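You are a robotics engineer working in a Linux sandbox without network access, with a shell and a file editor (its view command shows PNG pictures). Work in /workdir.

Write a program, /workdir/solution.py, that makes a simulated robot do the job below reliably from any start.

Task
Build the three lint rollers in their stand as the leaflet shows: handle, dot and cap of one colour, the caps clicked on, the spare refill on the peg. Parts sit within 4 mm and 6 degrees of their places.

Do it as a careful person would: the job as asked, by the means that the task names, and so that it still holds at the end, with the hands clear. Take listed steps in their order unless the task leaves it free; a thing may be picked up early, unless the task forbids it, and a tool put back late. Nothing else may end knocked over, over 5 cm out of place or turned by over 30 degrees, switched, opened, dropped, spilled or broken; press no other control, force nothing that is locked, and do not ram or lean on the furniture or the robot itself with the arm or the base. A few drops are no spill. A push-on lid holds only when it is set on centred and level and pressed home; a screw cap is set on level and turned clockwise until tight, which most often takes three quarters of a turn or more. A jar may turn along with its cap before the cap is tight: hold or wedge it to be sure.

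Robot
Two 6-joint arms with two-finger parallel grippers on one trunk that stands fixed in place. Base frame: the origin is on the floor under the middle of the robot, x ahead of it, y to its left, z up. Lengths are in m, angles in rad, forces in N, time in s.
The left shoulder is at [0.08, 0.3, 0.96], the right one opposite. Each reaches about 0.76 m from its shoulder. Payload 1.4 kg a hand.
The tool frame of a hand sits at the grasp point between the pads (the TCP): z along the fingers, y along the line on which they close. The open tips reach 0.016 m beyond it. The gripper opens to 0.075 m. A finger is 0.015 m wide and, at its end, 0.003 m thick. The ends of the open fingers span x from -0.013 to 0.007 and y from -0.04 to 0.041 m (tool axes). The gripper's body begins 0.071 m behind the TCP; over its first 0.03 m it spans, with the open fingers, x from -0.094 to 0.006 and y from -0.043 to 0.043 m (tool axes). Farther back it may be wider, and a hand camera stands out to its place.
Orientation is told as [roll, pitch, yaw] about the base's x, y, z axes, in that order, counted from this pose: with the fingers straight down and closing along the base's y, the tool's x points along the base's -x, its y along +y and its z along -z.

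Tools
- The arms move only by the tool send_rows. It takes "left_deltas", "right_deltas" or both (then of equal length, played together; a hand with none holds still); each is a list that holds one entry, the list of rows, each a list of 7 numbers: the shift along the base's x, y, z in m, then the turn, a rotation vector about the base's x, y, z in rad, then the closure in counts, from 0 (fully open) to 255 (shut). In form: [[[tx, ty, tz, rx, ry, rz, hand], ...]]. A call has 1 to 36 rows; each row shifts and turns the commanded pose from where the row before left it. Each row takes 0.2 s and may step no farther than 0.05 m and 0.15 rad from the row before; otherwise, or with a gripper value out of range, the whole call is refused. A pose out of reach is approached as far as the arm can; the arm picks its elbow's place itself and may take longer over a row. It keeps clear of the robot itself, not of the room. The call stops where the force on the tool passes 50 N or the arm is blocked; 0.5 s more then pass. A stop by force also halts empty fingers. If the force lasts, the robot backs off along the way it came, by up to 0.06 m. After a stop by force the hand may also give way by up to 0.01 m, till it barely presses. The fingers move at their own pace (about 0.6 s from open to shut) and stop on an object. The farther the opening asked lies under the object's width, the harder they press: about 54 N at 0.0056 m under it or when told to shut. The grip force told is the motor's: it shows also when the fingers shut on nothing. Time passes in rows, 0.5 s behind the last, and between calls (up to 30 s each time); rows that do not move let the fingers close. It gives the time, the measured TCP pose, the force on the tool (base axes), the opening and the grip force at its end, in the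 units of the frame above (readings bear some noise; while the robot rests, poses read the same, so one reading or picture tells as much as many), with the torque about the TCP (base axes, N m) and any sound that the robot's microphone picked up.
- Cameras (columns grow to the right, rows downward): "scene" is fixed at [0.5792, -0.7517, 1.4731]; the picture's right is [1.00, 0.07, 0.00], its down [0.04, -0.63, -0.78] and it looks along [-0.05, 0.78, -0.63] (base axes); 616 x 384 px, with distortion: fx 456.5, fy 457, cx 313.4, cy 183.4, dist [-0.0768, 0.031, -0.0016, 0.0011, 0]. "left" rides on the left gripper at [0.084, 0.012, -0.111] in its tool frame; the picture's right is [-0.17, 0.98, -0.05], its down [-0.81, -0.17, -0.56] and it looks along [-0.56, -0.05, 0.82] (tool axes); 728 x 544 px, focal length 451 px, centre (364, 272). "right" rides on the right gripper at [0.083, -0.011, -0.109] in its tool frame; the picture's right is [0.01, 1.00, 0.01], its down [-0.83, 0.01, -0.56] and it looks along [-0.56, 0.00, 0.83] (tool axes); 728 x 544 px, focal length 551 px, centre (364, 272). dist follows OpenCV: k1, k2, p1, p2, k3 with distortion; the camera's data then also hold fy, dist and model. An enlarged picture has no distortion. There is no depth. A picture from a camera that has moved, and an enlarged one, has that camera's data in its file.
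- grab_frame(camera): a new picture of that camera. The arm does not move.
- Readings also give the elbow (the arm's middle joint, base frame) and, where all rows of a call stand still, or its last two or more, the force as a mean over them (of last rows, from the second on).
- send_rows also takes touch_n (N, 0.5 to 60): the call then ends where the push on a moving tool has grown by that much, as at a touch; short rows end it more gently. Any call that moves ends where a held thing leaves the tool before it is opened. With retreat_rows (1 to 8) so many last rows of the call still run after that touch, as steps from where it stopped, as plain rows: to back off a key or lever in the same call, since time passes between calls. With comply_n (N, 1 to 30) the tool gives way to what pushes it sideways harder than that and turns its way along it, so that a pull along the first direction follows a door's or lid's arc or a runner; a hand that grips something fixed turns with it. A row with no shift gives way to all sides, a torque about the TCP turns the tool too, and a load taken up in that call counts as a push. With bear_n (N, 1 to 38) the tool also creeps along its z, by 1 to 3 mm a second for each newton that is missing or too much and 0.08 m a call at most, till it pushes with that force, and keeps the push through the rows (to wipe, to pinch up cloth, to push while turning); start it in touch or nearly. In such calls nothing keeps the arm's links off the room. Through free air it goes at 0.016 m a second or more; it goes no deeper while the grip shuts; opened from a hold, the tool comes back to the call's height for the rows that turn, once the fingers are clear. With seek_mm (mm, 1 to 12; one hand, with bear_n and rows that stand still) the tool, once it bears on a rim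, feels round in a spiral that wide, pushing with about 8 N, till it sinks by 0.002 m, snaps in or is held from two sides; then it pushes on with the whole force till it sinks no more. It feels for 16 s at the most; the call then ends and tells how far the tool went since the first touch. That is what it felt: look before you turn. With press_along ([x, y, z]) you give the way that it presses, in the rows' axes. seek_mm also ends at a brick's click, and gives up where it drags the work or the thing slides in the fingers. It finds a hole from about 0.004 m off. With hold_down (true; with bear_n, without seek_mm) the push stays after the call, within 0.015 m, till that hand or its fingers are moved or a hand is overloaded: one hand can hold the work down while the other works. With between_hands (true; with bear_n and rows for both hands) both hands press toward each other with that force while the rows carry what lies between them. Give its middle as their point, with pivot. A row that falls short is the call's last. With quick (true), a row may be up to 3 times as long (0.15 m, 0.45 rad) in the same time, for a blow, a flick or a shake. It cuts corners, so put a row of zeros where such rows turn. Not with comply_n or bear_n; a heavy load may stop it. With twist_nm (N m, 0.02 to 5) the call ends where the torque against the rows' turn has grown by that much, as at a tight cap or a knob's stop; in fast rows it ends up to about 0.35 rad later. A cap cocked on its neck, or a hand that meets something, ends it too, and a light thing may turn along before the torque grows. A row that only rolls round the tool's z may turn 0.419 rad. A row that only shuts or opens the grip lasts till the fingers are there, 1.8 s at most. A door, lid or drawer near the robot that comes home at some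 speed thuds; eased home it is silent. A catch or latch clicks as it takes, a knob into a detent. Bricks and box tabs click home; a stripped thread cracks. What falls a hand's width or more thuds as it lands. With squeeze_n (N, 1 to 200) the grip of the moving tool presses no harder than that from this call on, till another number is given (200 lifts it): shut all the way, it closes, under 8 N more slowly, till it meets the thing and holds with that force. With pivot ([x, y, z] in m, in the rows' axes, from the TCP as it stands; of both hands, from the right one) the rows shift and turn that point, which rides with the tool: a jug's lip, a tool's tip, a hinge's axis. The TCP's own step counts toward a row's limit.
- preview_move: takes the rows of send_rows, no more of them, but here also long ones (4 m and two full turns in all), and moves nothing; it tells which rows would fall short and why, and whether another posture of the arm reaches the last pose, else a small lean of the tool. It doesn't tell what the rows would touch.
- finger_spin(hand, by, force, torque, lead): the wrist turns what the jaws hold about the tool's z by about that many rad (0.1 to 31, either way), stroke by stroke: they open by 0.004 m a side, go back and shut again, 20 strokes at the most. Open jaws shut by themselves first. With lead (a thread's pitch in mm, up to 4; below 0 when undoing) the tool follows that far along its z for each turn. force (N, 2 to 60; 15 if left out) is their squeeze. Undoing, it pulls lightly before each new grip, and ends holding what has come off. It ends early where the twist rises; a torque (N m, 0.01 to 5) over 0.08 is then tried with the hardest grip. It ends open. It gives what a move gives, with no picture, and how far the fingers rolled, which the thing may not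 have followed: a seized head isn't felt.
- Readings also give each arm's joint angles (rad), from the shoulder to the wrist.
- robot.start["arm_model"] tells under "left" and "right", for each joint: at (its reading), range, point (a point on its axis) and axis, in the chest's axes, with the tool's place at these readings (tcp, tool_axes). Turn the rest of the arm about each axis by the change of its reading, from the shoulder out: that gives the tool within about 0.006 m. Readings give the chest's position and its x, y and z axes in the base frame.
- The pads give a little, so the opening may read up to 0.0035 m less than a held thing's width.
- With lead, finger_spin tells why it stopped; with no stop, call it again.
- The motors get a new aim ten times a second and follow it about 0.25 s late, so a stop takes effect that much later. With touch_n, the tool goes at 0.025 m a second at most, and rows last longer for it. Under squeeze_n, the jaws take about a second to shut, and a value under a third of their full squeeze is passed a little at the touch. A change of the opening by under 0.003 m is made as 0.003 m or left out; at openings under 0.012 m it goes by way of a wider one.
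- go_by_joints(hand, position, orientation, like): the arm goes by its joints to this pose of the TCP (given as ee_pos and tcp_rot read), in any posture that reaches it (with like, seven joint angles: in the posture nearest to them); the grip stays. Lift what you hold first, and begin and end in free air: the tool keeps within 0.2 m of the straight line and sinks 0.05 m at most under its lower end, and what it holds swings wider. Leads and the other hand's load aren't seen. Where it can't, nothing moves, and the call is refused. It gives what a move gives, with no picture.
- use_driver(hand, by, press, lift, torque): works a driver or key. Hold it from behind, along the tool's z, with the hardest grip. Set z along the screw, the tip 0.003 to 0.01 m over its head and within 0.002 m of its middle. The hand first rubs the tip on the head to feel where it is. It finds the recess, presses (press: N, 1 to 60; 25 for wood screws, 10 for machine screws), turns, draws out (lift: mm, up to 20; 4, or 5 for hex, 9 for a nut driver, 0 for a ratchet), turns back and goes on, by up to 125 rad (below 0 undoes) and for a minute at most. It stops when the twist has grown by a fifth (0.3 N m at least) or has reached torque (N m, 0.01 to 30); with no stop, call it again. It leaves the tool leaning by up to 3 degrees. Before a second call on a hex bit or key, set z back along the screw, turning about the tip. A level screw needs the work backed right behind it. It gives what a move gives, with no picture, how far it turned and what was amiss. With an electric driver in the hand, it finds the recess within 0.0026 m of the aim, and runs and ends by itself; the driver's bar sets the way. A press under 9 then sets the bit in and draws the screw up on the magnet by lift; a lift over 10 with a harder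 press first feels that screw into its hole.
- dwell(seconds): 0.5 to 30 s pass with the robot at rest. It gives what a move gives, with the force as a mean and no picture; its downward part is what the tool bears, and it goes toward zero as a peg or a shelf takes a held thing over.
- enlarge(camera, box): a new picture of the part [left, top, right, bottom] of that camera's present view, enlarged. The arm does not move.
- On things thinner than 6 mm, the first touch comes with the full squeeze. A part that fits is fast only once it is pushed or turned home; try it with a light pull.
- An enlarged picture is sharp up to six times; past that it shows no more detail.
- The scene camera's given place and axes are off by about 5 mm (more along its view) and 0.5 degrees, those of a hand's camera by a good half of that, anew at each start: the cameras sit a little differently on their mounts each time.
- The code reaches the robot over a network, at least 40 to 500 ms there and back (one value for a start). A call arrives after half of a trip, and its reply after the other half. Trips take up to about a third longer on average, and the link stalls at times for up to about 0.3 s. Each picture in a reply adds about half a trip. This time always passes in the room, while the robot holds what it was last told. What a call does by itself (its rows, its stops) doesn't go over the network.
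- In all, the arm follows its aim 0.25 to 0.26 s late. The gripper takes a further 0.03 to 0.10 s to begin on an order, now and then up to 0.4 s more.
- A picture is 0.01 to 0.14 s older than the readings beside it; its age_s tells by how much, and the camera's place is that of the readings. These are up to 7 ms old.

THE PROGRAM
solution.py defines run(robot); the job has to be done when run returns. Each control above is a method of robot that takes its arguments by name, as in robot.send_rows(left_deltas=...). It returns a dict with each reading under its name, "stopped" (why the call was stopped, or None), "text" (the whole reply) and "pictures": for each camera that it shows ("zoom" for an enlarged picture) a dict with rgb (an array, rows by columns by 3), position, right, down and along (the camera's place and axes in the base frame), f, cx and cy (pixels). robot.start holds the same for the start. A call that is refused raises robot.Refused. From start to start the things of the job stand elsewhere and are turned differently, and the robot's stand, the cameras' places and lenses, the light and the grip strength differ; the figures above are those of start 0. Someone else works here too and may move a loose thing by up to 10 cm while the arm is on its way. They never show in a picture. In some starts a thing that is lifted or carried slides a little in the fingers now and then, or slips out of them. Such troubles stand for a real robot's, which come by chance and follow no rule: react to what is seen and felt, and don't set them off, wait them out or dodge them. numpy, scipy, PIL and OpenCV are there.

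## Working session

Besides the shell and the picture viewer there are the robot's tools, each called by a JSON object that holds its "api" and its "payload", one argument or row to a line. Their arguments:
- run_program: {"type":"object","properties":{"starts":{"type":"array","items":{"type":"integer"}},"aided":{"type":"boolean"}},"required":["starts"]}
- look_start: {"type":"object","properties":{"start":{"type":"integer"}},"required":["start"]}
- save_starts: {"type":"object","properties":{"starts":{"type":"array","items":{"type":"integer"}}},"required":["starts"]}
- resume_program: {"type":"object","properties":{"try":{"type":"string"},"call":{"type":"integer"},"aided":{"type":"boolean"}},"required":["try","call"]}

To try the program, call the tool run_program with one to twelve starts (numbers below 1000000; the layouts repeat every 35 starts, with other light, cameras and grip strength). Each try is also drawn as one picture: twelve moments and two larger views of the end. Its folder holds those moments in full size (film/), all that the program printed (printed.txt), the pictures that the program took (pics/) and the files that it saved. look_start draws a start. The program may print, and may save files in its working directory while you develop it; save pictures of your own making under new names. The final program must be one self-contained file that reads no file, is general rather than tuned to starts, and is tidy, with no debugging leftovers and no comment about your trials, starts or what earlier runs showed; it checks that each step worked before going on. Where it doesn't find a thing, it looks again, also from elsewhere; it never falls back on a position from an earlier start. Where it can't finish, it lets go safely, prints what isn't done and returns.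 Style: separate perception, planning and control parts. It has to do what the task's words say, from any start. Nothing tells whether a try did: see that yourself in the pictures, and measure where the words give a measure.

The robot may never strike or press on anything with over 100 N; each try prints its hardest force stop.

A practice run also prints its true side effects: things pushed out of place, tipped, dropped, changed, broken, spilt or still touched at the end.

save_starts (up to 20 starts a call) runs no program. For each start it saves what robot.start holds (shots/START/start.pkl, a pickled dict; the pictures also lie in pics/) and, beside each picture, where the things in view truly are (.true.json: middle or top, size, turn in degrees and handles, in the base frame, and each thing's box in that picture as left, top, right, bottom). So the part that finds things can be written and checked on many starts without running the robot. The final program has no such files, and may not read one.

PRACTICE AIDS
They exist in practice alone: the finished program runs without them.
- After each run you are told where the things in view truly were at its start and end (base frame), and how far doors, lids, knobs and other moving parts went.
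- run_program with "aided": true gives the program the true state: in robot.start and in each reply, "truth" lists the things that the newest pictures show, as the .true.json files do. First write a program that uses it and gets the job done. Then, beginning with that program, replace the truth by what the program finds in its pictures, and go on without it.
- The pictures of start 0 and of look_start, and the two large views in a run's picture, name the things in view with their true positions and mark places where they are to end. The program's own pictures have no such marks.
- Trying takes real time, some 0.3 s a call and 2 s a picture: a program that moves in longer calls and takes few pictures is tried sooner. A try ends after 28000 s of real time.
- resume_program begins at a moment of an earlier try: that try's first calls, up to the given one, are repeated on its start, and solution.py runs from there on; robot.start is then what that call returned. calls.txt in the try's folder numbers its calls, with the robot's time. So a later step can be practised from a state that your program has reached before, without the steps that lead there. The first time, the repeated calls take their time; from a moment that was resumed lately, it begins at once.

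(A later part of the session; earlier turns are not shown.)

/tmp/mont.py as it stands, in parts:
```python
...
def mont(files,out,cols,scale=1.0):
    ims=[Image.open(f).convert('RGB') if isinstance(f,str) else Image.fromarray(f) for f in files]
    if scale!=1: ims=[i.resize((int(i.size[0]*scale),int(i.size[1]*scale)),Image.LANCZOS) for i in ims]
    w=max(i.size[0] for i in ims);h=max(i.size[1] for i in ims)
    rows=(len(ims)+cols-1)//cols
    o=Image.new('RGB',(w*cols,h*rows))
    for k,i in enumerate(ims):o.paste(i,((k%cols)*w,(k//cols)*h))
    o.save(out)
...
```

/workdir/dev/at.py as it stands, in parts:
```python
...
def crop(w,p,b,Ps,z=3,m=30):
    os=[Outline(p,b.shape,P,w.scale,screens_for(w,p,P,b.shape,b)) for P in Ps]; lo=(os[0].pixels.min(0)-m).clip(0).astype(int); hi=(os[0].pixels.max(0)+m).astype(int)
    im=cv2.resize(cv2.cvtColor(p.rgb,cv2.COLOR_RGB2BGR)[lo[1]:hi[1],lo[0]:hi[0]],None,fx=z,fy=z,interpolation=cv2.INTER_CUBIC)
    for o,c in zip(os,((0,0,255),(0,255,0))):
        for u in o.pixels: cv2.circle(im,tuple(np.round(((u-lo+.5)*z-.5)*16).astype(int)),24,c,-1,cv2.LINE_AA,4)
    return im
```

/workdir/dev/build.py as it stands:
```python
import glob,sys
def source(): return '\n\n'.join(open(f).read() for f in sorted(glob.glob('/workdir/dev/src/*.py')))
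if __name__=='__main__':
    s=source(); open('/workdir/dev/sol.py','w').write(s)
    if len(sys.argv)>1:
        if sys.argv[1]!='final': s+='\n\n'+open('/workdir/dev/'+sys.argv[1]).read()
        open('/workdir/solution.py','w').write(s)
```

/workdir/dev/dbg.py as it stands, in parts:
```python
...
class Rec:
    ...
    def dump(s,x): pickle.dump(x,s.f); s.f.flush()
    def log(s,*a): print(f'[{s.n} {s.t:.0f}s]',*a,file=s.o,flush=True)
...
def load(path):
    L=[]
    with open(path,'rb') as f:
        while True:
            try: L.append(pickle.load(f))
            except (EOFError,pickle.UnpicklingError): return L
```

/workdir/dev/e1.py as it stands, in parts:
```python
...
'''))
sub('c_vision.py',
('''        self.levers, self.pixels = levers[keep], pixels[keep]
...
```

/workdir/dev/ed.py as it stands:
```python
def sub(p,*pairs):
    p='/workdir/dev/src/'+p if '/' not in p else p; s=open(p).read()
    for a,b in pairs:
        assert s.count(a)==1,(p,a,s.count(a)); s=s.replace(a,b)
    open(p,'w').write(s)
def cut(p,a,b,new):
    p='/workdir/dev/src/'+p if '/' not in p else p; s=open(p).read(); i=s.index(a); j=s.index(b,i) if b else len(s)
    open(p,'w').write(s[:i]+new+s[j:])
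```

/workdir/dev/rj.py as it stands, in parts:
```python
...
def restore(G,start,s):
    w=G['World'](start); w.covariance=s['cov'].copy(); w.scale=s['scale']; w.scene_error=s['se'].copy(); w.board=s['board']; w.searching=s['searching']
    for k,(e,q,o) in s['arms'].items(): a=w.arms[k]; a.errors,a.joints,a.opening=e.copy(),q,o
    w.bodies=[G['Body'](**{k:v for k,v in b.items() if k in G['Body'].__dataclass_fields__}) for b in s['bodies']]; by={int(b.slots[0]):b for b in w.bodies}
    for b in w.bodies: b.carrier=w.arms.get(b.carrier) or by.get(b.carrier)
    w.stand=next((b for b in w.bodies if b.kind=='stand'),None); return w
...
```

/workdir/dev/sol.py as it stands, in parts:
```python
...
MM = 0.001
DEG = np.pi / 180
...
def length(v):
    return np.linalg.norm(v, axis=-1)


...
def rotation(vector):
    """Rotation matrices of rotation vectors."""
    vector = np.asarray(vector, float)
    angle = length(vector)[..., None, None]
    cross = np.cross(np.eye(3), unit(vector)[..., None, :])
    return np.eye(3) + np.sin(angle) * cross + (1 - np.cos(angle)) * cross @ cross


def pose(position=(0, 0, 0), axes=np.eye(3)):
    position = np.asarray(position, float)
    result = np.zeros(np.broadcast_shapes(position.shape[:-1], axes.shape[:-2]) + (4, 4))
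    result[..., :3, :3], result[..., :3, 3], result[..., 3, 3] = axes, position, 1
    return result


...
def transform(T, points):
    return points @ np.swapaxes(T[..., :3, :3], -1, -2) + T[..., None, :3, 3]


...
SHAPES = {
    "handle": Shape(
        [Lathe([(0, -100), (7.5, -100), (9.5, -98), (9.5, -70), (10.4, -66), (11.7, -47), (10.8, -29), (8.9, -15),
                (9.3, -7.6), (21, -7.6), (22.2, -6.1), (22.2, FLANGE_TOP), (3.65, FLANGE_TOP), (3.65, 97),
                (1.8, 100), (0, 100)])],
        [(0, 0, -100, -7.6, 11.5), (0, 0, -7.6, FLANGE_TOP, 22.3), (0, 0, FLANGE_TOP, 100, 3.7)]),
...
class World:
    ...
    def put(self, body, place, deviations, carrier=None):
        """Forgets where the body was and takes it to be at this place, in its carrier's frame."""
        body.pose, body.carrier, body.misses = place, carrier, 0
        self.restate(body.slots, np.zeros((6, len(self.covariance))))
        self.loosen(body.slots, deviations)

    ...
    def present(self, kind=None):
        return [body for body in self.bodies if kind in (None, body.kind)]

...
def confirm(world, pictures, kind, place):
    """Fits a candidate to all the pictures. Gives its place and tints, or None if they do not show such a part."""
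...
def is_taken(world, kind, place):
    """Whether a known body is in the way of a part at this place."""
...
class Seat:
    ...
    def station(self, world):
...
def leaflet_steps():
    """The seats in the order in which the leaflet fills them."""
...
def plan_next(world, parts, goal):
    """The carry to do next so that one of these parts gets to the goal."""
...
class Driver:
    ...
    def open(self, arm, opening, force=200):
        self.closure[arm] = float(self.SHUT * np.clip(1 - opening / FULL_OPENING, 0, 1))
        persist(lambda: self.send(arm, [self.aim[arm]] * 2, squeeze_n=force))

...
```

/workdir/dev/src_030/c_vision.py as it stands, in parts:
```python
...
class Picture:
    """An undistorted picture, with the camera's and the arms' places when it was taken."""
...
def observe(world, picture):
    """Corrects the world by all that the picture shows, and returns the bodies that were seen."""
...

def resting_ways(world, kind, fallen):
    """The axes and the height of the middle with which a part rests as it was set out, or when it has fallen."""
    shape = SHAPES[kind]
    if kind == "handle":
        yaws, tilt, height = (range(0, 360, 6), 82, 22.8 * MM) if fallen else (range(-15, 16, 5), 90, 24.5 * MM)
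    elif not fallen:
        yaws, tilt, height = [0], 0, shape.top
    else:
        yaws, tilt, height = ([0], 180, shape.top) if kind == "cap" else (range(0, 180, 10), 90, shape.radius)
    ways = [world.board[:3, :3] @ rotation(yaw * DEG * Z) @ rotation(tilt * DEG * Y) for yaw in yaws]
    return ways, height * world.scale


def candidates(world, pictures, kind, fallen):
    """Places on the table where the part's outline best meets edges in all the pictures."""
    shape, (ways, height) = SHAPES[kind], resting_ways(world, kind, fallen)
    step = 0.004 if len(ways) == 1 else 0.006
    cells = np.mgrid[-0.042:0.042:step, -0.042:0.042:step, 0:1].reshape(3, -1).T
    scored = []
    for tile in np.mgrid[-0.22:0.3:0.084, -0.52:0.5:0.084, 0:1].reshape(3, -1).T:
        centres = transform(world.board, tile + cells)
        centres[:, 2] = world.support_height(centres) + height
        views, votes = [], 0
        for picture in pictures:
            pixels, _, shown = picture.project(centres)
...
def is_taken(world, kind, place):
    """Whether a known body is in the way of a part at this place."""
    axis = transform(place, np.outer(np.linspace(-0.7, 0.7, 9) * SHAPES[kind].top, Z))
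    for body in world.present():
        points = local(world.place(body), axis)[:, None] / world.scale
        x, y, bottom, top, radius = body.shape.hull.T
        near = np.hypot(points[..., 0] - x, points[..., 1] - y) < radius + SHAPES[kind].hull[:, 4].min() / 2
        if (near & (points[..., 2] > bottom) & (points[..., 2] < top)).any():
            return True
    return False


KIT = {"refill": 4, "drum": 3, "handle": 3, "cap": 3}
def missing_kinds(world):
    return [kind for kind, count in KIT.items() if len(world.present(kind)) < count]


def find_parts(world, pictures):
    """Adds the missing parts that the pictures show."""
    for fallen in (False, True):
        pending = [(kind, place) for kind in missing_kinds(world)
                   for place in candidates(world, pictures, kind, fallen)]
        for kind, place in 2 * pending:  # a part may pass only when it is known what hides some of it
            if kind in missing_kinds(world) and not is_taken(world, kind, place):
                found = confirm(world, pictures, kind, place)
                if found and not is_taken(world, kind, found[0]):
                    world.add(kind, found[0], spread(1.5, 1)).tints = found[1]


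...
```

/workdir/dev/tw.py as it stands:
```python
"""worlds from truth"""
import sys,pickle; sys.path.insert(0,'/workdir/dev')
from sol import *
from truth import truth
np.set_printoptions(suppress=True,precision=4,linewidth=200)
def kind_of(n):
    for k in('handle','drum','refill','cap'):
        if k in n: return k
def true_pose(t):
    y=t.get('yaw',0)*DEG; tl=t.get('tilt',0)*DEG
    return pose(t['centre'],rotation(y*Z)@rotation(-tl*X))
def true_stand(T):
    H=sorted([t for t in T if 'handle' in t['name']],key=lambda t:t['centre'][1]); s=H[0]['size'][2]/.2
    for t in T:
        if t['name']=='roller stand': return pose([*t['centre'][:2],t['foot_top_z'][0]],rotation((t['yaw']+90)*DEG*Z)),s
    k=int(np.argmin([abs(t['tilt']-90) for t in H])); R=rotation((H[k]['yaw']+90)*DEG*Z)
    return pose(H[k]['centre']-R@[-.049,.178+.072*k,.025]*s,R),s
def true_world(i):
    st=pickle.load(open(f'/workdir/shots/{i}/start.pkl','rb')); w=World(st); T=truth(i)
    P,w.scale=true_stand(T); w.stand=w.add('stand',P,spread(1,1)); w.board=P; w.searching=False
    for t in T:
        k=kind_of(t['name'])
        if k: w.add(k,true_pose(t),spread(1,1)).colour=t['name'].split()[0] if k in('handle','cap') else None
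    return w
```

View /workdir/dev/m.png

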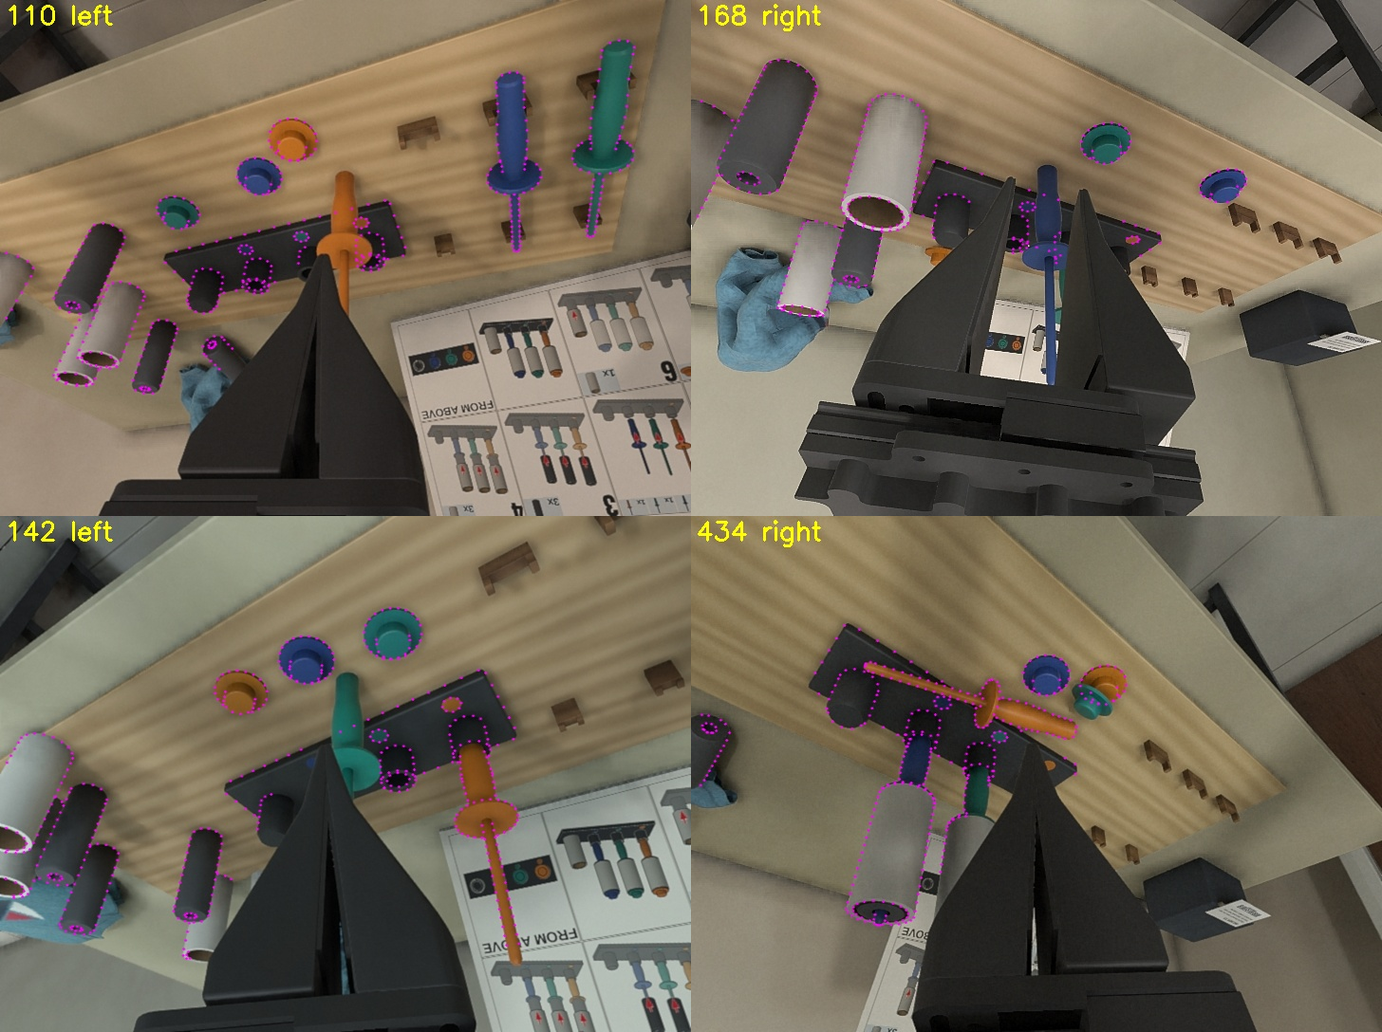

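```bash
cd /workdir/dev; cat rj.py; echo ------; cat se.py; echo ------; cat dbg.py; ls -la ../runs/030_start219/*.pkl ../runs/020_start7*/*.pkl; df -h /workdir | tail -1; grep -n "def support_height" -A12 src/b_estimate.py; grep -n "^SHAPES" -B40 -A25 src/a_geometry.py | head -120
```

```text
"""replay a run with its own code up to call N; save snapshot"""
import sys,pickle,dbg,numpy as np
class Stop(Exception): pass
def snap(w):
    ref=lambda c:None if c is None else c.side if hasattr(c,'side') else int(c.slots[0])
    return dict(cov=w.covariance.astype(np.float64),scale=w.scale,se=w.scene_error.copy(),board=w.board,searching=w.searching,
      arms={s:(a.errors.copy(),a.joints,a.opening) for s,a in w.arms.items()},bodies=[{**b.__dict__,'carrier':ref(b.carrier)} for b in w.bodies])
def restore(G,start,s):
    w=G['World'](start); w.covariance=s['cov'].copy(); w.scale=s['scale']; w.scene_error=s['se'].copy(); w.board=s['board']; w.searching=s['searching']
    for k,(e,q,o) in s['arms'].items(): a=w.arms[k]; a.errors,a.joints,a.opening=e.copy(),q,o
    w.bodies=[G['Body'](**{k:v for k,v in b.items() if k in G['Body'].__dataclass_fields__}) for b in s['bodies']]; by={int(b.slots[0]):b for b in w.bodies}
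    for b in w.bodies: b.carrier=w.arms.get(b.carrier) or by.get(b.carrier)
    w.stand=next((b for b in w.bodies if b.kind=='stand'),None); return w
if __name__=='__main__':
    d=sys.argv[1]; L=dbg.load(d+'/log.pkl'); G={'__name__':'__main__'}; exec(open(d+'/solution.py').read().split("import sys; sys.path")[0],G); S={}
    class Fake:
        start=L[0][2]; n=0; Refused=Stop
        def __getattr__(s,name):
            def f(**k):
                s.n+=1; assert L[s.n][0]==name,(s.n,name)
                if name!='send_rows': S[s.n]=snap(job.world)
                return L[s.n][2]
            return f
    job=G['Job'](Fake())
    try: job.run()
    finally:
        with open(d+'/snaps.pkl','wb') as f:
            for x in S.items(): pickle.dump(x,f)
        print(max(S))
------
"""move errors vs posture"""
import sys,re; sys.path.insert(0,'/workdir/dev')
from at import *
out=[]
for d in sys.argv[1:]:
    f=open(d+'/log.pkl','rb'); L=[]
    while True:
        try: n,k,r=pickle.load(f)
        except Exception: break
        if not L: w=World(r)
        r.pop('pictures',0); r.pop('truth',0); L.append((n,k,r))
    lines=open(d+'/out.txt').read().split('\n')
    for i,l in enumerate(lines):
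        m=re.match(r'\[(\d+) \d+s\]\s+(slide|travel).*?\[(.*?)\]',l)
        if m and not any('enter' in x for x in lines[i+1:i+4]):
            n,k,r=L[int(m[1])]; side=list(k)[0].split('_')[0]; a=w.arms[side]; q=np.array(r[side+'_joint angles'])[JOINTS]
            out.append([int(d.split('start')[1]),side=='left',q[2]-a.kinematics.straight,a.kinematics.gravity(q)[1],*map(float,m[3].split())])
O=np.array(out); np.set_printoptions(precision=1)
for lo,hi in itertools.pairwise((0,.35,.45,.55,.65,.8,1,1.3,1.7,3)):
    S=O[(O[:,2]>=lo)&(O[:,2]<hi)]; print(lo,hi,len(S),S[:,3].mean().round(1),S[:,4:].mean(0),S[:,4:].std(0))
for s in np.unique(O[:,0]): print(int(s),*[O[(O[:,0]==s)&(O[:,1]==k)][:,4:].std(0) for k in(0,1)],end=' | ')
print(a.kinematics.straight,abs(a.kinematics.bones))
------
"""recording proxy"""
import pickle,zlib,cv2,numpy as np,time
class Rec:
    def __init__(s,robot):
        s.r=robot; s.start=robot.start; s.Refused=robot.Refused; s.f=open('log.pkl','wb'); s.o=open('out.txt','w'); s.n=0; s.truth={}; s.last_truth=[]; s.t=0
        s.dump(('start',{},robot.start))
    def dump(s,x): pickle.dump(x,s.f); s.f.flush()
    def log(s,*a): print(f'[{s.n} {s.t:.0f}s]',*a,file=s.o,flush=True)
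    def __getattr__(s,name):
        def call(**k):
            r=getattr(s.r,name)(**k); s.n+=1; s.dump((name,k,r)); s.t=r.get('t',s.t)
            if r.get('stopped') or r.get('heard'): s.log('!!',r.get('stopped'),r.get('heard'))
            if r.get('pictures'): s.last_truth=r.get('truth',[])
            return r
        return call
def load(path):
    L=[]
    with open(path,'rb') as f:
        while True:
            try: L.append(pickle.load(f))
            except (EOFError,pickle.UnpicklingError): return L
-rw-r--r-- 1 agent agent  32729993 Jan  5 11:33 ../runs/020_start71/snaps.pkl
-rw-r--r-- 1 agent agent  32379787 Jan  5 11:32 ../runs/020_start76/snaps.pkl
-rw-r--r-- 1 agent agent  37688829 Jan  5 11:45 ../runs/020_start78/snaps.pkl
-rw-r--r-- 1 agent agent 335102302 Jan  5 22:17 ../runs/030_start219/log.pkl
-rw-r--r-- 1 agent agent  82259436 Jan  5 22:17 ../runs/030_start219/snaps.pkl
/dev/vda        252G   20G   62G  24% /
187:    def support_height(self, points):
188-        """The height of the table, the board or the stand's plate under these points."""
189-        on_board, on_stand = (local(frame, points)[..., :2] / self.scale for frame in (self.board, self.stand.pose))
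190-        over_board = np.all((on_board > BOARD[0]) & (on_board < BOARD[1]), axis=-1)
191-        over_plate = np.all(abs(on_stand) < PLATE.half[:2], axis=-1)
192-        return self.stand.pose[2, 3] + np.where(over_plate, PLATE_TOP * MM, -BOARD_THICKNESS * ~over_board)
193-
194-    def camera(self, name):
195-        if name == "scene":
196-            return nudged(self.scene_camera, self.scene_error)
197-        return self.arms[name].tool() @ self.arms[name].mount
198-
199-    def sensitivity(self, thing, point):
241-                reach = abs(tangent) @ self.half - 2 * self.rounding
242-                rows.append([[middle + self.rounding * normal + k * tangent, tangent, normal]
243-                             for k in np.arange(-reach, reach, 2 * spacing)])
244-        return np.swapaxes(np.concatenate(rows), 0, 1)
245-
246-    def hides(self, eye, points):
247-        normals = np.r_[np.eye(3), -np.eye(3)]
248-        return crosses_solid(normals, normals @ self.centre + np.tile(self.half - self.rounding / 2, 2), eye, points)
249-
250-
251-def crosses_solid(normals, offsets, eye, points):
252-    """Whether the sight lines from the eye to the points pass through a convex solid."""
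253-    slopes = (points - eye) @ normals.T + 1e-12
254-    t = (offsets - normals @ eye) / slopes
255-    return np.where(slopes < 0, t, 0).max(axis=1).clip(0) < np.where(slopes > 0, t, 1).min(axis=1).clip(None, 1)
256-
257-
258-@dataclass
259-class Shape:
260-    """A kind of part at its nominal size; the kit's common scale is measured at run time."""
261-    surfaces: list
262-    hull: np.ndarray  # upright cylinders that contain it: x, y, bottom, top, radius
263-
264-    def __post_init__(self):
265-        self.hull = np.array(self.hull) * MM
266-        self.top, self.radius = self.hull[:, 3].max(), self.hull[:, 4].max()
267-        self.reach = np.max(length(self.hull[:, :2]) + np.hypot(self.top, self.hull[:, 4]))
268-
269-
270-SOCKETS = np.array([(4.8, 101.0, 0), (4.8, 33.67, 0), (4.8, -33.67, 0)])
271-DOTS = SOCKETS + (-31.7, 0, 11.2)
272-PEG = np.array((4.8, -101.0, 0))
273-PLATE_TOP, SOCKET_TOP, PEG_TOP = 11.2, 40.0, 53.5
274-PLATE = Plate((80.5, 269, PLATE_TOP), 2)
275-FLANGE_TOP = -3.8  # above the handle's middle
276-CAP_DEPTH = 7.0  # how far the rod goes into the cap
277-BOARD = MM * np.array([(-178, -360), (120, 360)])  # its corners, from where the stand is set out on it
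278-BOARD_THICKNESS = 5.8 * MM
279-LEAFLET_CORNER = (0.17, -0.07)  # the leaflet stands behind this point of the board's frame and to its left
280-
281:SHAPES = {
282-    "handle": Shape(
283-        [Lathe([(0, -100), (7.5, -100), (9.5, -98), (9.5, -70), (10.4, -66), (11.7, -47), (10.8, -29), (8.9, -15),
284-                (9.3, -7.6), (21, -7.6), (22.2, -6.1), (22.2, FLANGE_TOP), (3.65, FLANGE_TOP), (3.65, 97),
285-                (1.8, 100), (0, 100)])],
286-        [(0, 0, -100, -7.6, 11.5), (0, 0, -7.6, FLANGE_TOP, 22.3), (0, 0, FLANGE_TOP, 100, 3.7)]),
287-    "drum": Shape(
288-        [Lathe([(4.1, 0), (4.1, -46), (5.8, -48), (15.5, -48), (17.4, -45.5), (17.4, 45.5), (15.5, 48), (5.8, 48),
289-                (4.1, 46), (4.1, 0)], creases=(2, 7))],
290-        [(0, 0, -48, 48, 17.4)]),
291-    "refill": Shape(
292-        [Lathe([(18.4, 0), (18.4, -48), (22.6, -48), (22.6, 48), (18.4, 48), (18.4, 0)], creases=(1, 4))],
293-        [(0, 0, -48, 48, 22.6)]),
294-    "cap": Shape(
295-        [Lathe([(0, -7.7), (21, -7.7), (21, -5), (12, -4.5), (12, 6.6), (10.6, 7.8), (0, 7.8)])],
296-        [(0, 0, -7.7, -4.7, 21), (0, 0, -4.7, 7.7, 12)]),
297-    "stand": Shape(
298-        [PLATE]
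299-        + [Lathe([(0, PLATE_TOP), (14.7, PLATE_TOP), (14.7, SOCKET_TOP), (11.7, SOCKET_TOP), (9.7, SOCKET_TOP - 1.4),
300-                  (9.7, PLATE_TOP)], creases=(2, 4), at=socket) for socket in SOCKETS]
301-        + [Lathe([(0, 0), (7.55, 0), (7.55, 0.3), (0, 0.3)], at=dot) for dot in DOTS]
302-        + [Lathe([(0, PLATE_TOP), (16.9, PLATE_TOP), (16.9, 47), (13.5, PEG_TOP), (0, PEG_TOP)], at=PEG)],
303-        [(x, y, 0, SOCKET_TOP, 14.7) for x, y, _ in SOCKETS] + [(*PEG[:2], 0, PEG_TOP, 17)]),
304-}
305-
306-
```

```bash
cd /workdir/dev; cat at.py; cat > pr.py <<'E'
"""extract search cases: pictures and worlds for given call ranges"""
import sys,pickle,dbg
for name,a,b in (('219',108,168),('220',166,226),('223',140,200),('219',432,492),('237',313,385)):
    d=f'/workdir/runs/030_start{name}'; L=dbg.load(d+'/log.pkl'); S={n:s for n,s in dbg.load(d+'/snaps.pkl') if a<=n<=b}
    pickle.dump((L[0][2],[(n,L[n][1]['camera'],list(L[n][2]['pictures'].values())[0],S[n],L[n][2].get('truth')) for n in sorted(S)]),open(f'/tmp/case_{name}_{a}.pkl','wb'))
    print(name,sorted(S))
    for t in L[sorted(S)[1]][2]['truth']:
        if 'handle' in t['name'] or 'cap' in t['name']: print('  ',{k:v for k,v in t.items() if k not in('box','handles')})
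E
python3 pr.py; grep -n found ../runs/030_start2{19,20,23,37}/out.txt | cut -c1-60
```

```text
from tw import *
import dbg,sol,rj
class Run:
    def __init__(s,d): s.L=dbg.load(d+'/log.pkl'); s.S=dict(dbg.load(d+'/snaps.pkl'))
    def at(s,n):
        w=rj.restore(vars(sol),s.L[0][2],s.S[n]); name,k,r=s.L[n]
        return w,Picture(w,k['camera'],r['pictures']['zoom' if name=='enlarge' else k['camera']])
nm=lambda b:b.kind[0]+str((b.slots[0]-67)//6)
def body(w,n): return next(b for b in w.bodies if nm(b)==n)
def crop(w,p,b,Ps,z=3,m=30):
    os=[Outline(p,b.shape,P,w.scale,screens_for(w,p,P,b.shape,b)) for P in Ps]; lo=(os[0].pixels.min(0)-m).clip(0).astype(int); hi=(os[0].pixels.max(0)+m).astype(int)
    im=cv2.resize(cv2.cvtColor(p.rgb,cv2.COLOR_RGB2BGR)[lo[1]:hi[1],lo[0]:hi[0]],None,fx=z,fy=z,interpolation=cv2.INTER_CUBIC)
    for o,c in zip(os,((0,0,255),(0,255,0))):
        for u in o.pixels: cv2.circle(im,tuple(np.round(((u-lo+.5)*z-.5)*16).astype(int)),24,c,-1,cv2.LINE_AA,4)
    return im
219 [108, 110, 112, 114, 116, 118, 120, 122, 124, 126, 129, 131, 133, 135, 137, 139, 140, 141, 143, 145, 147, 149, 151, 153, 156, 158, 160, 162, 164, 166, 167, 168]
   {'name': 'orange roller handle', 'centre': [0.478, 0.054, 0.85], 'size': [0.045, 0.045, 0.198], 'yaw': -83.0, 'tilt': 0, 'foot_top_z': [0.751, 0.949]}
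   {'name': 'teal roller handle', 'centre': [0.53, 0.269, 0.775], 'size': [0.045, 0.045, 0.198], 'yaw': -96.0, 'tilt': 90, 'foot_top_z': [0.752, 0.798]}
   {'name': 'blue roller handle', 'centre': [0.523, 0.198, 0.775], 'size': [0.045, 0.045, 0.198], 'yaw': -96.0, 'tilt': 90, 'foot_top_z': [0.752, 0.798]}
   {'name': 'orange end cap', 'centre': [0.421, 0.03, 0.758], 'size': [0.042, 0.04, 0.015], 'yaw': -76.0, 'tilt': 0, 'foot_top_z': [0.751, 0.766]}
   {'name': 'teal end cap', 'centre': [0.45, -0.122, 0.758], 'size': [0.042, 0.04, 0.015], 'yaw': 92.0, 'tilt': 0, 'foot_top_z': [0.751, 0.766]}
   {'name': 'blue end cap', 'centre': [0.443, -0.019, 0.758], 'size': [0.042, 0.04, 0.015], 'yaw': -87.0, 'tilt': 0, 'foot_top_z': [0.751, 0.766]}
220 [166, 168, 170, 172, 174, 176, 178, 180, 182, 184, 186, 189, 191, 193, 195, 197, 198, 199, 201, 203, 205, 207, 209, 211, 213, 216, 218, 220, 222, 224, 225, 226]
   {'name': 'orange roller handle', 'centre': [0.615, -0.005, 0.864], 'size': [0.045, 0.045, 0.199], 'yaw': -111.0, 'tilt': 0, 'foot_top_z': [0.765, 0.963]}
   {'name': 'teal roller handle', 'centre': [0.61, -0.072, 0.864], 'size': [0.045, 0.045, 0.199], 'yaw': -77.0, 'tilt': 0, 'foot_top_z': [0.765, 0.963]}
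   {'name': 'blue roller handle', 'centre': [0.528, -0.135, 0.852], 'size': [0.045, 0.045, 0.199], 'yaw': -111.0, 'tilt': 0, 'foot_top_z': [0.753, 0.952]}
   {'name': 'orange end cap', 'centre': [0.721, -0.191, 0.76], 'size': [0.042, 0.04, 0.015], 'yaw': -64.0, 'tilt': 14, 'foot_top_z': [0.746, 0.774]}
   {'name': 'teal end cap', 'centre': [0.475, -0.104, 0.761], 'size': [0.042, 0.04, 0.015], 'yaw': 7.0, 'tilt': 0, 'foot_top_z': [0.753, 0.768]}
   {'name': 'blue end cap', 'centre': [0.477, 0.03, 0.761], 'size': [0.042, 0.04, 0.015], 'yaw': 18.0, 'tilt': 0, 'foot_top_z': [0.753, 0.768]}
223 [140, 142, 144, 146, 148, 150, 152, 154, 156, 158, 161, 163, 165, 167, 169, 171, 172, 173, 175, 177, 179, 181, 183, 185, 188, 190, 192, 194, 196, 198, 199, 200]
   {'name': 'orange roller handle', 'centre': [0.555, 0.059, 0.858], 'size': [0.045, 0.045, 0.199], 'yaw': -66.0, 'tilt': 0, 'foot_top_z': [0.758, 0.958]}
   {'name': 'teal roller handle', 'centre': [0.462, 0.003, 0.847], 'size': [0.045, 0.045, 0.199], 'yaw': -58.0, 'tilt': 0, 'foot_top_z': [0.747, 0.946]}
   {'name': 'blue roller handle', 'centre': [0.517, 0.282, 0.772], 'size': [0.045, 0.045, 0.199], 'yaw': -94.0, 'tilt': 90, 'foot_top_z': [0.748, 0.795]}
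   {'name': 'orange end cap', 'centre': [0.42, -0.074, 0.755], 'size': [0.042, 0.04, 0.015], 'yaw': 153.0, 'tilt': 0, 'foot_top_z': [0.747, 0.762]}
   {'name': 'teal end cap', 'centre': [0.446, 0.055, 0.755], 'size': [0.042, 0.04, 0.015], 'yaw': -78.0, 'tilt': 0, 'foot_top_z': [0.747, 0.762]}
   {'name': 'blue end cap', 'centre': [0.427, -0.011, 0.755], 'size': [0.042, 0.04, 0.015], 'yaw': 25.0, 'tilt': 0, 'foot_top_z': [0.747, 0.762]}
219 [432, 434, 436, 438, 440, 442, 444, 446, 448, 450, 453, 455, 457, 459, 461, 463, 464, 465, 467, 469, 471, 473, 475, 477, 480, 482, 484, 486, 488, 490, 491, 492]
   {'name': 'orange roller handle', 'centre': [0.488, -0.059, 0.773], 'size': [0.045, 0.045, 0.198], 'yaw': -166.0, 'tilt': 82, 'foot_top_z': [0.728, 0.818]}
   {'name': 'teal roller handle', 'centre': [0.555, -0.02, 0.861], 'size': [0.045, 0.045, 0.198], 'yaw': -164.0, 'tilt': 0, 'foot_top_z': [0.762, 0.96]}
   {'name': 'blue roller handle', 'centre': [0.549, -0.086, 0.861], 'size': [0.045, 0.045, 0.198], 'yaw': -93.0, 'tilt': 0, 'foot_top_z': [0.762, 0.96]}
   {'name': 'orange end cap', 'centre': [0.421, 0.03, 0.758], 'size': [0.042, 0.04, 0.015], 'yaw': -76.0, 'tilt': 0, 'foot_top_z': [0.751, 0.766]}
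   {'name': 'teal end cap', 'centre': [0.437, 0.024, 0.769], 'size': [0.042, 0.04, 0.015], 'yaw': -177.0, 'tilt': 42, 'foot_top_z': [0.747, 0.792]}
   {'name': 'blue end cap', 'centre': [0.443, -0.019, 0.758], 'size': [0.042, 0.04, 0.015], 'yaw': -87.0, 'tilt': 0, 'foot_top_z': [0.751, 0.766]}
237 [315, 317, 319, 321, 323, 325, 327, 329, 331, 333, 335, 338, 340, 342, 344, 346, 347, 348, 350, 352, 354, 356, 359, 361, 364, 366, 368, 370, 372, 374, 375, 376, 378, 380, 382, 385]
   {'name': 'orange roller handle', 'centre': [0.482, 0.032, 0.856], 'size': [0.045, 0.045, 0.201], 'yaw': -77.0, 'tilt': 0, 'foot_top_z': [0.755, 0.957]}
   {'name': 'teal roller handle', 'centre': [0.478, -0.036, 0.856], 'size': [0.045, 0.045, 0.201], 'yaw': -107.0, 'tilt': 0, 'foot_top_z': [0.755, 0.957]}
   {'name': 'blue roller handle', 'centre': [0.475, -0.104, 0.856], 'size': [0.045, 0.045, 0.201], 'yaw': -72.0, 'tilt': 0, 'foot_top_z': [0.755, 0.957]}
   {'name': 'orange end cap', 'centre': [0.325, -0.133, 0.751], 'size': [0.042, 0.04, 0.015], 'yaw': -35.0, 'tilt': 0, 'foot_top_z': [0.744, 0.759]}
   {'name': 'teal end cap', 'centre': [0.378, -0.047, 0.751], 'size': [0.042, 0.04, 0.015], 'yaw': 39.0, 'tilt': 0, 'foot_top_z': [0.744, 0.759]}
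   {'name': 'blue end cap', 'centre': [0.339, 0.069, 0.751], 'size': [0.042, 0.04, 0.015], 'yaw': 161.0, 'tilt': 0, 'foot_top_z': [0.744, 0.759]}
../runs/030_start219/out.txt:93:[65 206s] found s0[ 0.541 -0
../runs/030_start219/out.txt:148:[114 382s] found s0[ 0.54  
../runs/030_start219/out.txt:187:[141 476s] found s0[ 0.54  
../runs/030_start219/out.txt:226:[168 580s] found s0[ 0.54  
../runs/030_start219/out.txt:389:[292 991s] found s0[ 0.54  
../runs/030_start219/out.txt:500:[379 1294s] found s0[ 0.54 
../runs/030_start219/out.txt:573:[438 1473s] found s0[ 0.54 
../runs/030_start219/out.txt:612:[465 1542s] found s0[ 0.54 
../runs/030_start219/out.txt:651:[492 1622s] found s0[ 0.54 
../runs/030_start219/out.txt:1011:[751 2439s] found s0[ 0.54
../runs/030_start220/out.txt:89:[62 187s] found s0[ 0.613 -0
../runs/030_start220/out.txt:222:[172 558s] found s0[ 0.614 
../runs/030_start220/out.txt:261:[199 652s] found s0[ 0.614 
../runs/030_start220/out.txt:300:[226 756s] found s0[ 0.614 
../runs/030_start220/out.txt:420:[313 1054s] found s0[ 0.614
../runs/030_start220/out.txt:459:[340 1143s] found s0[ 0.615
../runs/030_start220/out.txt:531:[397 1355s] found s0[ 0.615
../runs/030_start220/out.txt:571:[427 1456s] found s0[ 0.615
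../runs/030_start220/out.txt:639:[484 1649s] found s0[ 0.615
../runs/030_start220/out.txt:817:[602 2008s] found s0[ 0.615
../runs/030_start220/out.txt:893:[658 2189s] found s0[ 0.615
../runs/030_start223/out.txt:89:[61 179s] found s0[ 0.542 -0
../runs/030_start223/out.txt:185:[146 461s] found s0[ 0.542 
../runs/030_start223/out.txt:224:[173 550s] found s0[ 0.542 
../runs/030_start223/out.txt:263:[200 651s] found s0[ 0.542 
../runs/030_start223/out.txt:403:[303 988s] found s0[ 0.541 
../runs/030_start223/out.txt:772:[597 1902s] found s0[ 0.542
../runs/030_start223/out.txt:842:[655 2078s] found s0[ 0.542
../runs/030_start237/out.txt:93:[64 201s] found s0[ 0.478 -0
../runs/030_start237/out.txt:205:[150 476s] found s0[ 0.478 
../runs/030_start237/out.txt:315:[235 737s] found s0[ 0.478 
../runs/030_start237/out.txt:429:[321 1006s] found s0[ 0.478
../runs/030_start237/out.txt:468:[348 1081s] found s0[ 0.478
../runs/030_start237/out.txt:507:[376 1179s] found s0[ 0.478
../runs/030_start237/out.txt:669:[501 1575s] found s0[ 0.478
../runs/030_start237/out.txt:708:[528 1654s] found s0[ 0.478
../runs/030_start237/out.txt:747:[556 1755s] found s0[ 0.478
../runs/030_start237/out.txt:943:[692 2168s] found s0[ 0.478
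../runs/030_start237/out.txt:982:[720 2265s] found s0[ 0.478
../runs/030_start237/out.txt:1040:[753 2387s] found s0[ 0.47
../runs/030_start237/out.txt:1079:[781 2485s] found s0[ 0.47
../runs/030_start237/out.txt:1137:[814 2607s] found s0[ 0.47
../runs/030_start237/out.txt:1176:[842 2703s] found s0[ 0.47
```

```bash
cd /workdir/dev; export OMP_NUM_THREADS=1 OPENBLAS_NUM_THREADS=1; grep -n "resting_ways\|candidates(" src/*.py; python3 - <<'E'
from ed import *
cut('c_vision.py','def resting_ways(','    step = 0.004 if len(ways)','''# How a part may rest, the likeliest way first: headings and tilt of its axis (degrees), height of its middle (mm).
RESTS = {
    "handle": [(range(-15, 16, 5), 90, 24.5), (range(0, 360, 6), 82, 22.8), ([0], 0, 100), (range(0, 360, 6), 70, 43)],
    "drum": [([0], 0, 48), (range(0, 180, 10), 90, 17.4), (range(0, 360, 10), 78, 27), (range(0, 360, 10), 65, 36)],
    "refill": [([0], 0, 48), (range(0, 180, 10), 90, 22.6), (range(0, 360, 10), 78, 32), (range(0, 360, 10), 65, 41)],
    "cap": [([0], 0, 7.7), ([0], 180, 7.7), (range(0, 360, 30), 22, 15), (range(0, 360, 20), 42, 19)],
}


def candidates(world, pictures, kind, headings, tilt, height):
    """Places on the table where the outline of a part that rests so best meets edges in all the pictures."""
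    shape, height = SHAPES[kind], height * MM * world.scale
    ways = [world.board[:3, :3] @ rotation(heading * DEG * Z) @ rotation(tilt * DEG * Y) for heading in headings]
''')
sub('c_vision.py',('''    for fallen in (False, True):
        pending = [(kind, place) for kind in missing_kinds(world)
                   for place in candidates(world, pictures, kind, fallen)]
''','''    for rests in zip(*map(RESTS.get, KIT)):
        pending = [(kind, place) for kind, rest in zip(KIT, rests) if kind in missing_kinds(world)
                   for place in candidates(world, pictures, kind, *rest)]
'''))
E
cat ed.py; sed -n '/^# How a part may rest/,/^    scored = /p' src/c_vision.py; python3 build.py
cat > pr2.py <<'E'
import sys,time; from at import *
np.set_printoptions(suppress=True,precision=3)
for name,n in [a.rsplit(':',1) for a in sys.argv[1:]]:
    start,P=pickle.load(open(f'/tmp/case_{name}.pkl','rb')); P=[p for p in P if p[0]<=int(n)]; pics=[]
    for k,cam,data,s,tr in P:
        w=rj.restore(vars(sol),start,s); p=Picture(w,cam,data); observe(w,p); pics.append(p)
    w.searching=False; old=list(w.bodies); t=time.time(); print(name,n,'missing',missing_kinds(w)); find_parts(w,pics)
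    for b in w.bodies:
        if b not in old:
            print('  new',b.kind,b.pose[:3,3],'tilt',np.degrees(np.arccos(b.pose[2,2])).round(1))
            seat=next(s for s in leaflet_steps() if s.kind=='handle' and s.dot=={'219_108':0,'220_166':2,'223_140':1}.get(name)) if b.kind=='handle' else None
            if seat:
                c=plan_next(w,[b],seat.station(w)); print('  plan',c.arm and (c.arm.side,c.cost,nm(c.body),c.put.station.in_air))
    print('  t',round(time.time()-t))
E
python3 pr2.py 219_108:114 220_166:172 223_140:146 219_432:438 237_313:321 237_313:376
```

```text
src/c_vision.py:322:def resting_ways(world, kind, fallen):
src/c_vision.py:335:def candidates(world, pictures, kind, fallen):
src/c_vision.py:337:    shape, (ways, height) = SHAPES[kind], resting_ways(world, kind, fallen)
src/c_vision.py:410:                   for place in candidates(world, pictures, kind, fallen)]
def sub(p,*pairs):
    p='/workdir/dev/src/'+p if '/' not in p else p; s=open(p).read()
    for a,b in pairs:
        assert s.count(a)==1,(p,a,s.count(a)); s=s.replace(a,b)
    open(p,'w').write(s)
def cut(p,a,b,new):
    p='/workdir/dev/src/'+p if '/' not in p else p; s=open(p).read(); i=s.index(a); j=s.index(b,i) if b else len(s)
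    open(p,'w').write(s[:i]+new+s[j:])
# How a part may rest, the likeliest way first: headings and tilt of its axis (degrees), height of its middle (mm).
RESTS = {
    "handle": [(range(-15, 16, 5), 90, 24.5), (range(0, 360, 6), 82, 22.8), ([0], 0, 100), (range(0, 360, 6), 70, 43)],
    "drum": [([0], 0, 48), (range(0, 180, 10), 90, 17.4), (range(0, 360, 10), 78, 27), (range(0, 360, 10), 65, 36)],
    "refill": [([0], 0, 48), (range(0, 180, 10), 90, 22.6), (range(0, 360, 10), 78, 32), (range(0, 360, 10), 65, 41)],
    "cap": [([0], 0, 7.7), ([0], 180, 7.7), (range(0, 360, 30), 22, 15), (range(0, 360, 20), 42, 19)],
}


def candidates(world, pictures, kind, headings, tilt, height):
    """Places on the table where the outline of a part that rests so best meets edges in all the pictures."""
    shape, height = SHAPES[kind], height * MM * world.scale
    ways = [world.board[:3, :3] @ rotation(heading * DEG * Z) @ rotation(tilt * DEG * Y) for heading in headings]
    step = 0.004 if len(ways) == 1 else 0.006
    cells = np.mgrid[-0.042:0.042:step, -0.042:0.042:step, 0:1].reshape(3, -1).T
    scored = []
219_108 114 missing ['handle']Traceback (most recent call last):
  File "/workdir/dev/pr2.py", line 7, in <module>
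    w.searching=False; old=list(w.bodies); t=time.time(); print(name,n,'missing',missing_kinds(w)); find_parts(w,pics)
                                                                                                    ~~~~~~~~~~^^^^^^^^
  File "/workdir/dev/sol.py", line 1004, in find_parts
    for rests in zip(*map(RESTS.get, KIT)):
                          ^^^^^^^^^
AttributeError: 'list' object has no attribute 'get'
```

```bash
cd /workdir/dev; export OMP_NUM_THREADS=1 OPENBLAS_NUM_THREADS=1; python3 - <<'E'
from ed import *
sub('c_vision.py',('RESTS = {','RESTING_WAYS = {'),('map(RESTS.get','map(RESTING_WAYS.get'))
E
python3 build.py; python3 pr2.py 219_108:114 220_166:172 223_140:146 219_432:438 237_313:321 237_313:376
```

```text
219_108 114 missing ['handle']
  new handle [0.469 0.053 0.856] tilt 0.8
  plan ('right', np.float64(0.36341769180093286), 'h14', False)
  t 32
220_166 172 missing ['handle']
  new handle [ 0.54  -0.132  0.852] tilt 0.4
  plan ('left', np.float64(0.37836193127314666), 'h14', False)
  t 29
223_140 146 missing ['handle']
  new handle [0.46  0.006 0.85 ] tilt 0.1
  plan ('right', np.float64(0.38390752403098305), 'h14', False)
  t 34
219_432 438 missing ['cap']
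  new cap [0.628 0.347 0.769] tilt 29.2
  t 7
237_313 321 missing ['refill']
  t 19
237_313 376 missing ['refill']
  t 144
```

```bash
cd /workdir/dev; export OMP_NUM_THREADS=1 OPENBLAS_NUM_THREADS=1; cat > pr3.py <<'E'
import sys,time; from at import *; from mont import mont
np.set_printoptions(suppress=True,precision=3,linewidth=200)
name,n=sys.argv[1].split(':')
start,P=pickle.load(open(f'/tmp/case_{name}.pkl','rb')); P=[p for p in P if p[0]<=int(n)]; pics=[]
for k,cam,data,s,tr in P:
    w=rj.restore(vars(sol),start,s); p=Picture(w,cam,data); observe(w,p); pics.append(p)
kind=missing_kinds(w)[0]; f=sol.fit; Q=[]; ims=[]
def g(*a):
    x=f(*a); Q.append(x and (round(float(x.quality),2),round(float(x.share),2))); return x
sol.fit=g
for r in RESTING_WAYS[kind]:
    for i,pl in enumerate(candidates(w,pics,kind,*r)):
        Q.clear(); t=is_taken(w,kind,pl); x=confirm(w,pics,kind,pl)
        if x:
            print(r[1],i,pl[:3,3],t,'->',x[0][:3,3],np.degrees(np.arccos(x[0][2,2])).round(),is_taken(w,kind,x[0]),Q)
            if not is_taken(w,kind,x[0]):
                b=w.present(kind)[0]
                for p in pics:
                    try: ims.append(crop(w,p,b,[x[0]])[...,::-1].copy())
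                    except Exception: pass
mont(ims,'m.png',4)
E
python3 pr3.py 219_432:438
```

```text
0 0 [ 0.437 -0.022  0.763] True -> [ 0.436 -0.021  0.762] 1.0 True [(0.97, 1.0), (0.92, 1.0), (0.93, 1.0), None]
180 0 [ 0.428 -0.025  0.763] True -> [ 0.434 -0.023  0.755] 179.0 True [(1.0, 1.0), (1.0, 1.0), (1.0, 1.0), None]
22 0 [ 0.43  -0.029  0.771] True -> [ 0.435 -0.022  0.765] 1.0 True [(0.92, 1.0), (0.93, 1.0), (0.9, 1.0), None]
22 1 [0.435 0.025 0.771] False -> [0.431 0.023 0.771] 40.0 True [(1.0, 1.0), (1.0, 1.0), (1.0, 1.0), None]
42 0 [0.429 0.019 0.774] False -> [0.43  0.022 0.773] 41.0 True [(1.0, 1.0), (1.0, 1.0), (1.0, 1.0), None]
42 8 [0.624 0.35  0.769] False -> [0.628 0.347 0.769] 29.0 False [(0.71, 1.0), (0.72, 1.0), None, None]
```

View /workdir/dev/m.png

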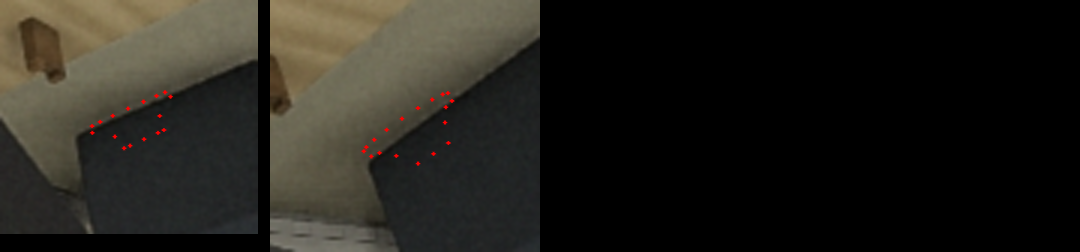

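```bash
cd /workdir/dev; export OMP_NUM_THREADS=1 OPENBLAS_NUM_THREADS=1; python3 - <<'E'
from ed import *
sub('c_vision.py',('''    """Whether a known body is in the way of a part at this place."""
    axis = transform(place, np.outer(np.linspace(-0.7, 0.7, 9) * SHAPES[kind].top, Z))
''','''    """Whether a known body is in the way of a part at this place, and not just under it."""
    axis = transform(place, np.outer(np.linspace(-0.7, 0.7, 9) * SHAPES[kind].top, Z)) + 0.003 * Z
'''))
E
python3 build.py; cat > fp.py <<'E'
"""true/false positive statistics of confirm over logged searches"""
import sys,time,re; from at import *
np.set_printoptions(suppress=True,precision=3,linewidth=200)
f,cf=sol.fit,sol.confirm; Q=[]; C={}
def g(*a):
    x=f(*a)
    if x: Q.append((round(float(x.quality),2),round(float(x.share),2)))
    return x
def c(w,pics,kind,pl):
    Q.clear(); x=cf(w,pics,kind,pl)
    if x and not is_taken(w,kind,x[0]):
        e=min((length(x[0][:3,3]-t['centre']) for t in C['truth'] if kind in t['name']),default=9)
        print('TP' if e<.025 else 'FP',C['tag'],kind,np.degrees(np.arccos(pl[2,2])).round(),np.degrees(np.arccos(x[0][2,2])).round(),x[0][:3,3],'tint',length(np.mean(x[1],axis=0)).round(2),'|',Q,flush=True)
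    return x
sol.fit,sol.confirm=g,c; cnt=0
for d in sys.argv[1:]:
    R=Run(d); first=None
    for l in open(d+'/out.txt'):
        n=int(l[1:].split()[0]) if l[0]=='[' else 0
        if l.rstrip().endswith(' search'): a=n; first=True
        if '] found ' in l and first:
            first=False; ks=[k for k in sorted(R.S) if a<k<=n]; pics=[]; C['truth']=[]
            for k in ks:
                w,p=R.at(k); observe(w,p); pics.append(p); C['truth']+=R.L[k][2].get('truth',[])
            C['tag']=f'{d[-3:]}:{n}'; m=missing_kinds(w); find_parts(w,pics); print('CASE',C['tag'],len(pics),m,'->',missing_kinds(w),flush=True)
            if len(pics)<6:
                cnt+=1
                for kind in ['cap',['drum','refill','drum','refill','handle'][cnt%5]]:
                    for r in RESTING_WAYS[kind]:
                        for pl in candidates(w,pics,kind,*r):
                            if not is_taken(w,kind,pl): c(w,pics,kind,pl)
    del R
E
nohup python3 fp.py ../runs/030_start* > fp.txt 2>&1 &
sleep 570; cut -c1-200 fp.txt | grep -v "^TP" 
```

```text
CASE 210:60 14 ['refill', 'drum', 'handle', 'cap'] -> []
CASE 210:86 4 ['handle'] -> []
CASE 210:132 4 ['cap'] -> []
CASE 210:341 4 ['drum'] -> []
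CASE 210:431 4 ['refill'] -> []
CASE 210:550 4 ['cap'] -> []
FP 210:550 cap 42.0 32.0 [ 0.55  -0.369  0.761] tint 0.18 | [(0.75, 1.0), (0.76, 1.0)]
CASE 210:609 4 ['cap'] -> []
CASE 212:61 14 ['refill', 'drum', 'handle', 'cap'] -> []
CASE 212:107 4 ['handle'] -> []
CASE 212:260 4 ['drum'] -> []
CASE 212:328 4 ['drum'] -> []
CASE 212:415 4 ['refill'] -> []
CASE 212:468 4 ['refill'] -> []
CASE 212:559 4 ['cap'] -> []
CASE 213:61 14 ['refill', 'drum', 'handle', 'cap'] -> []
CASE 213:128 4 ['handle'] -> []
```

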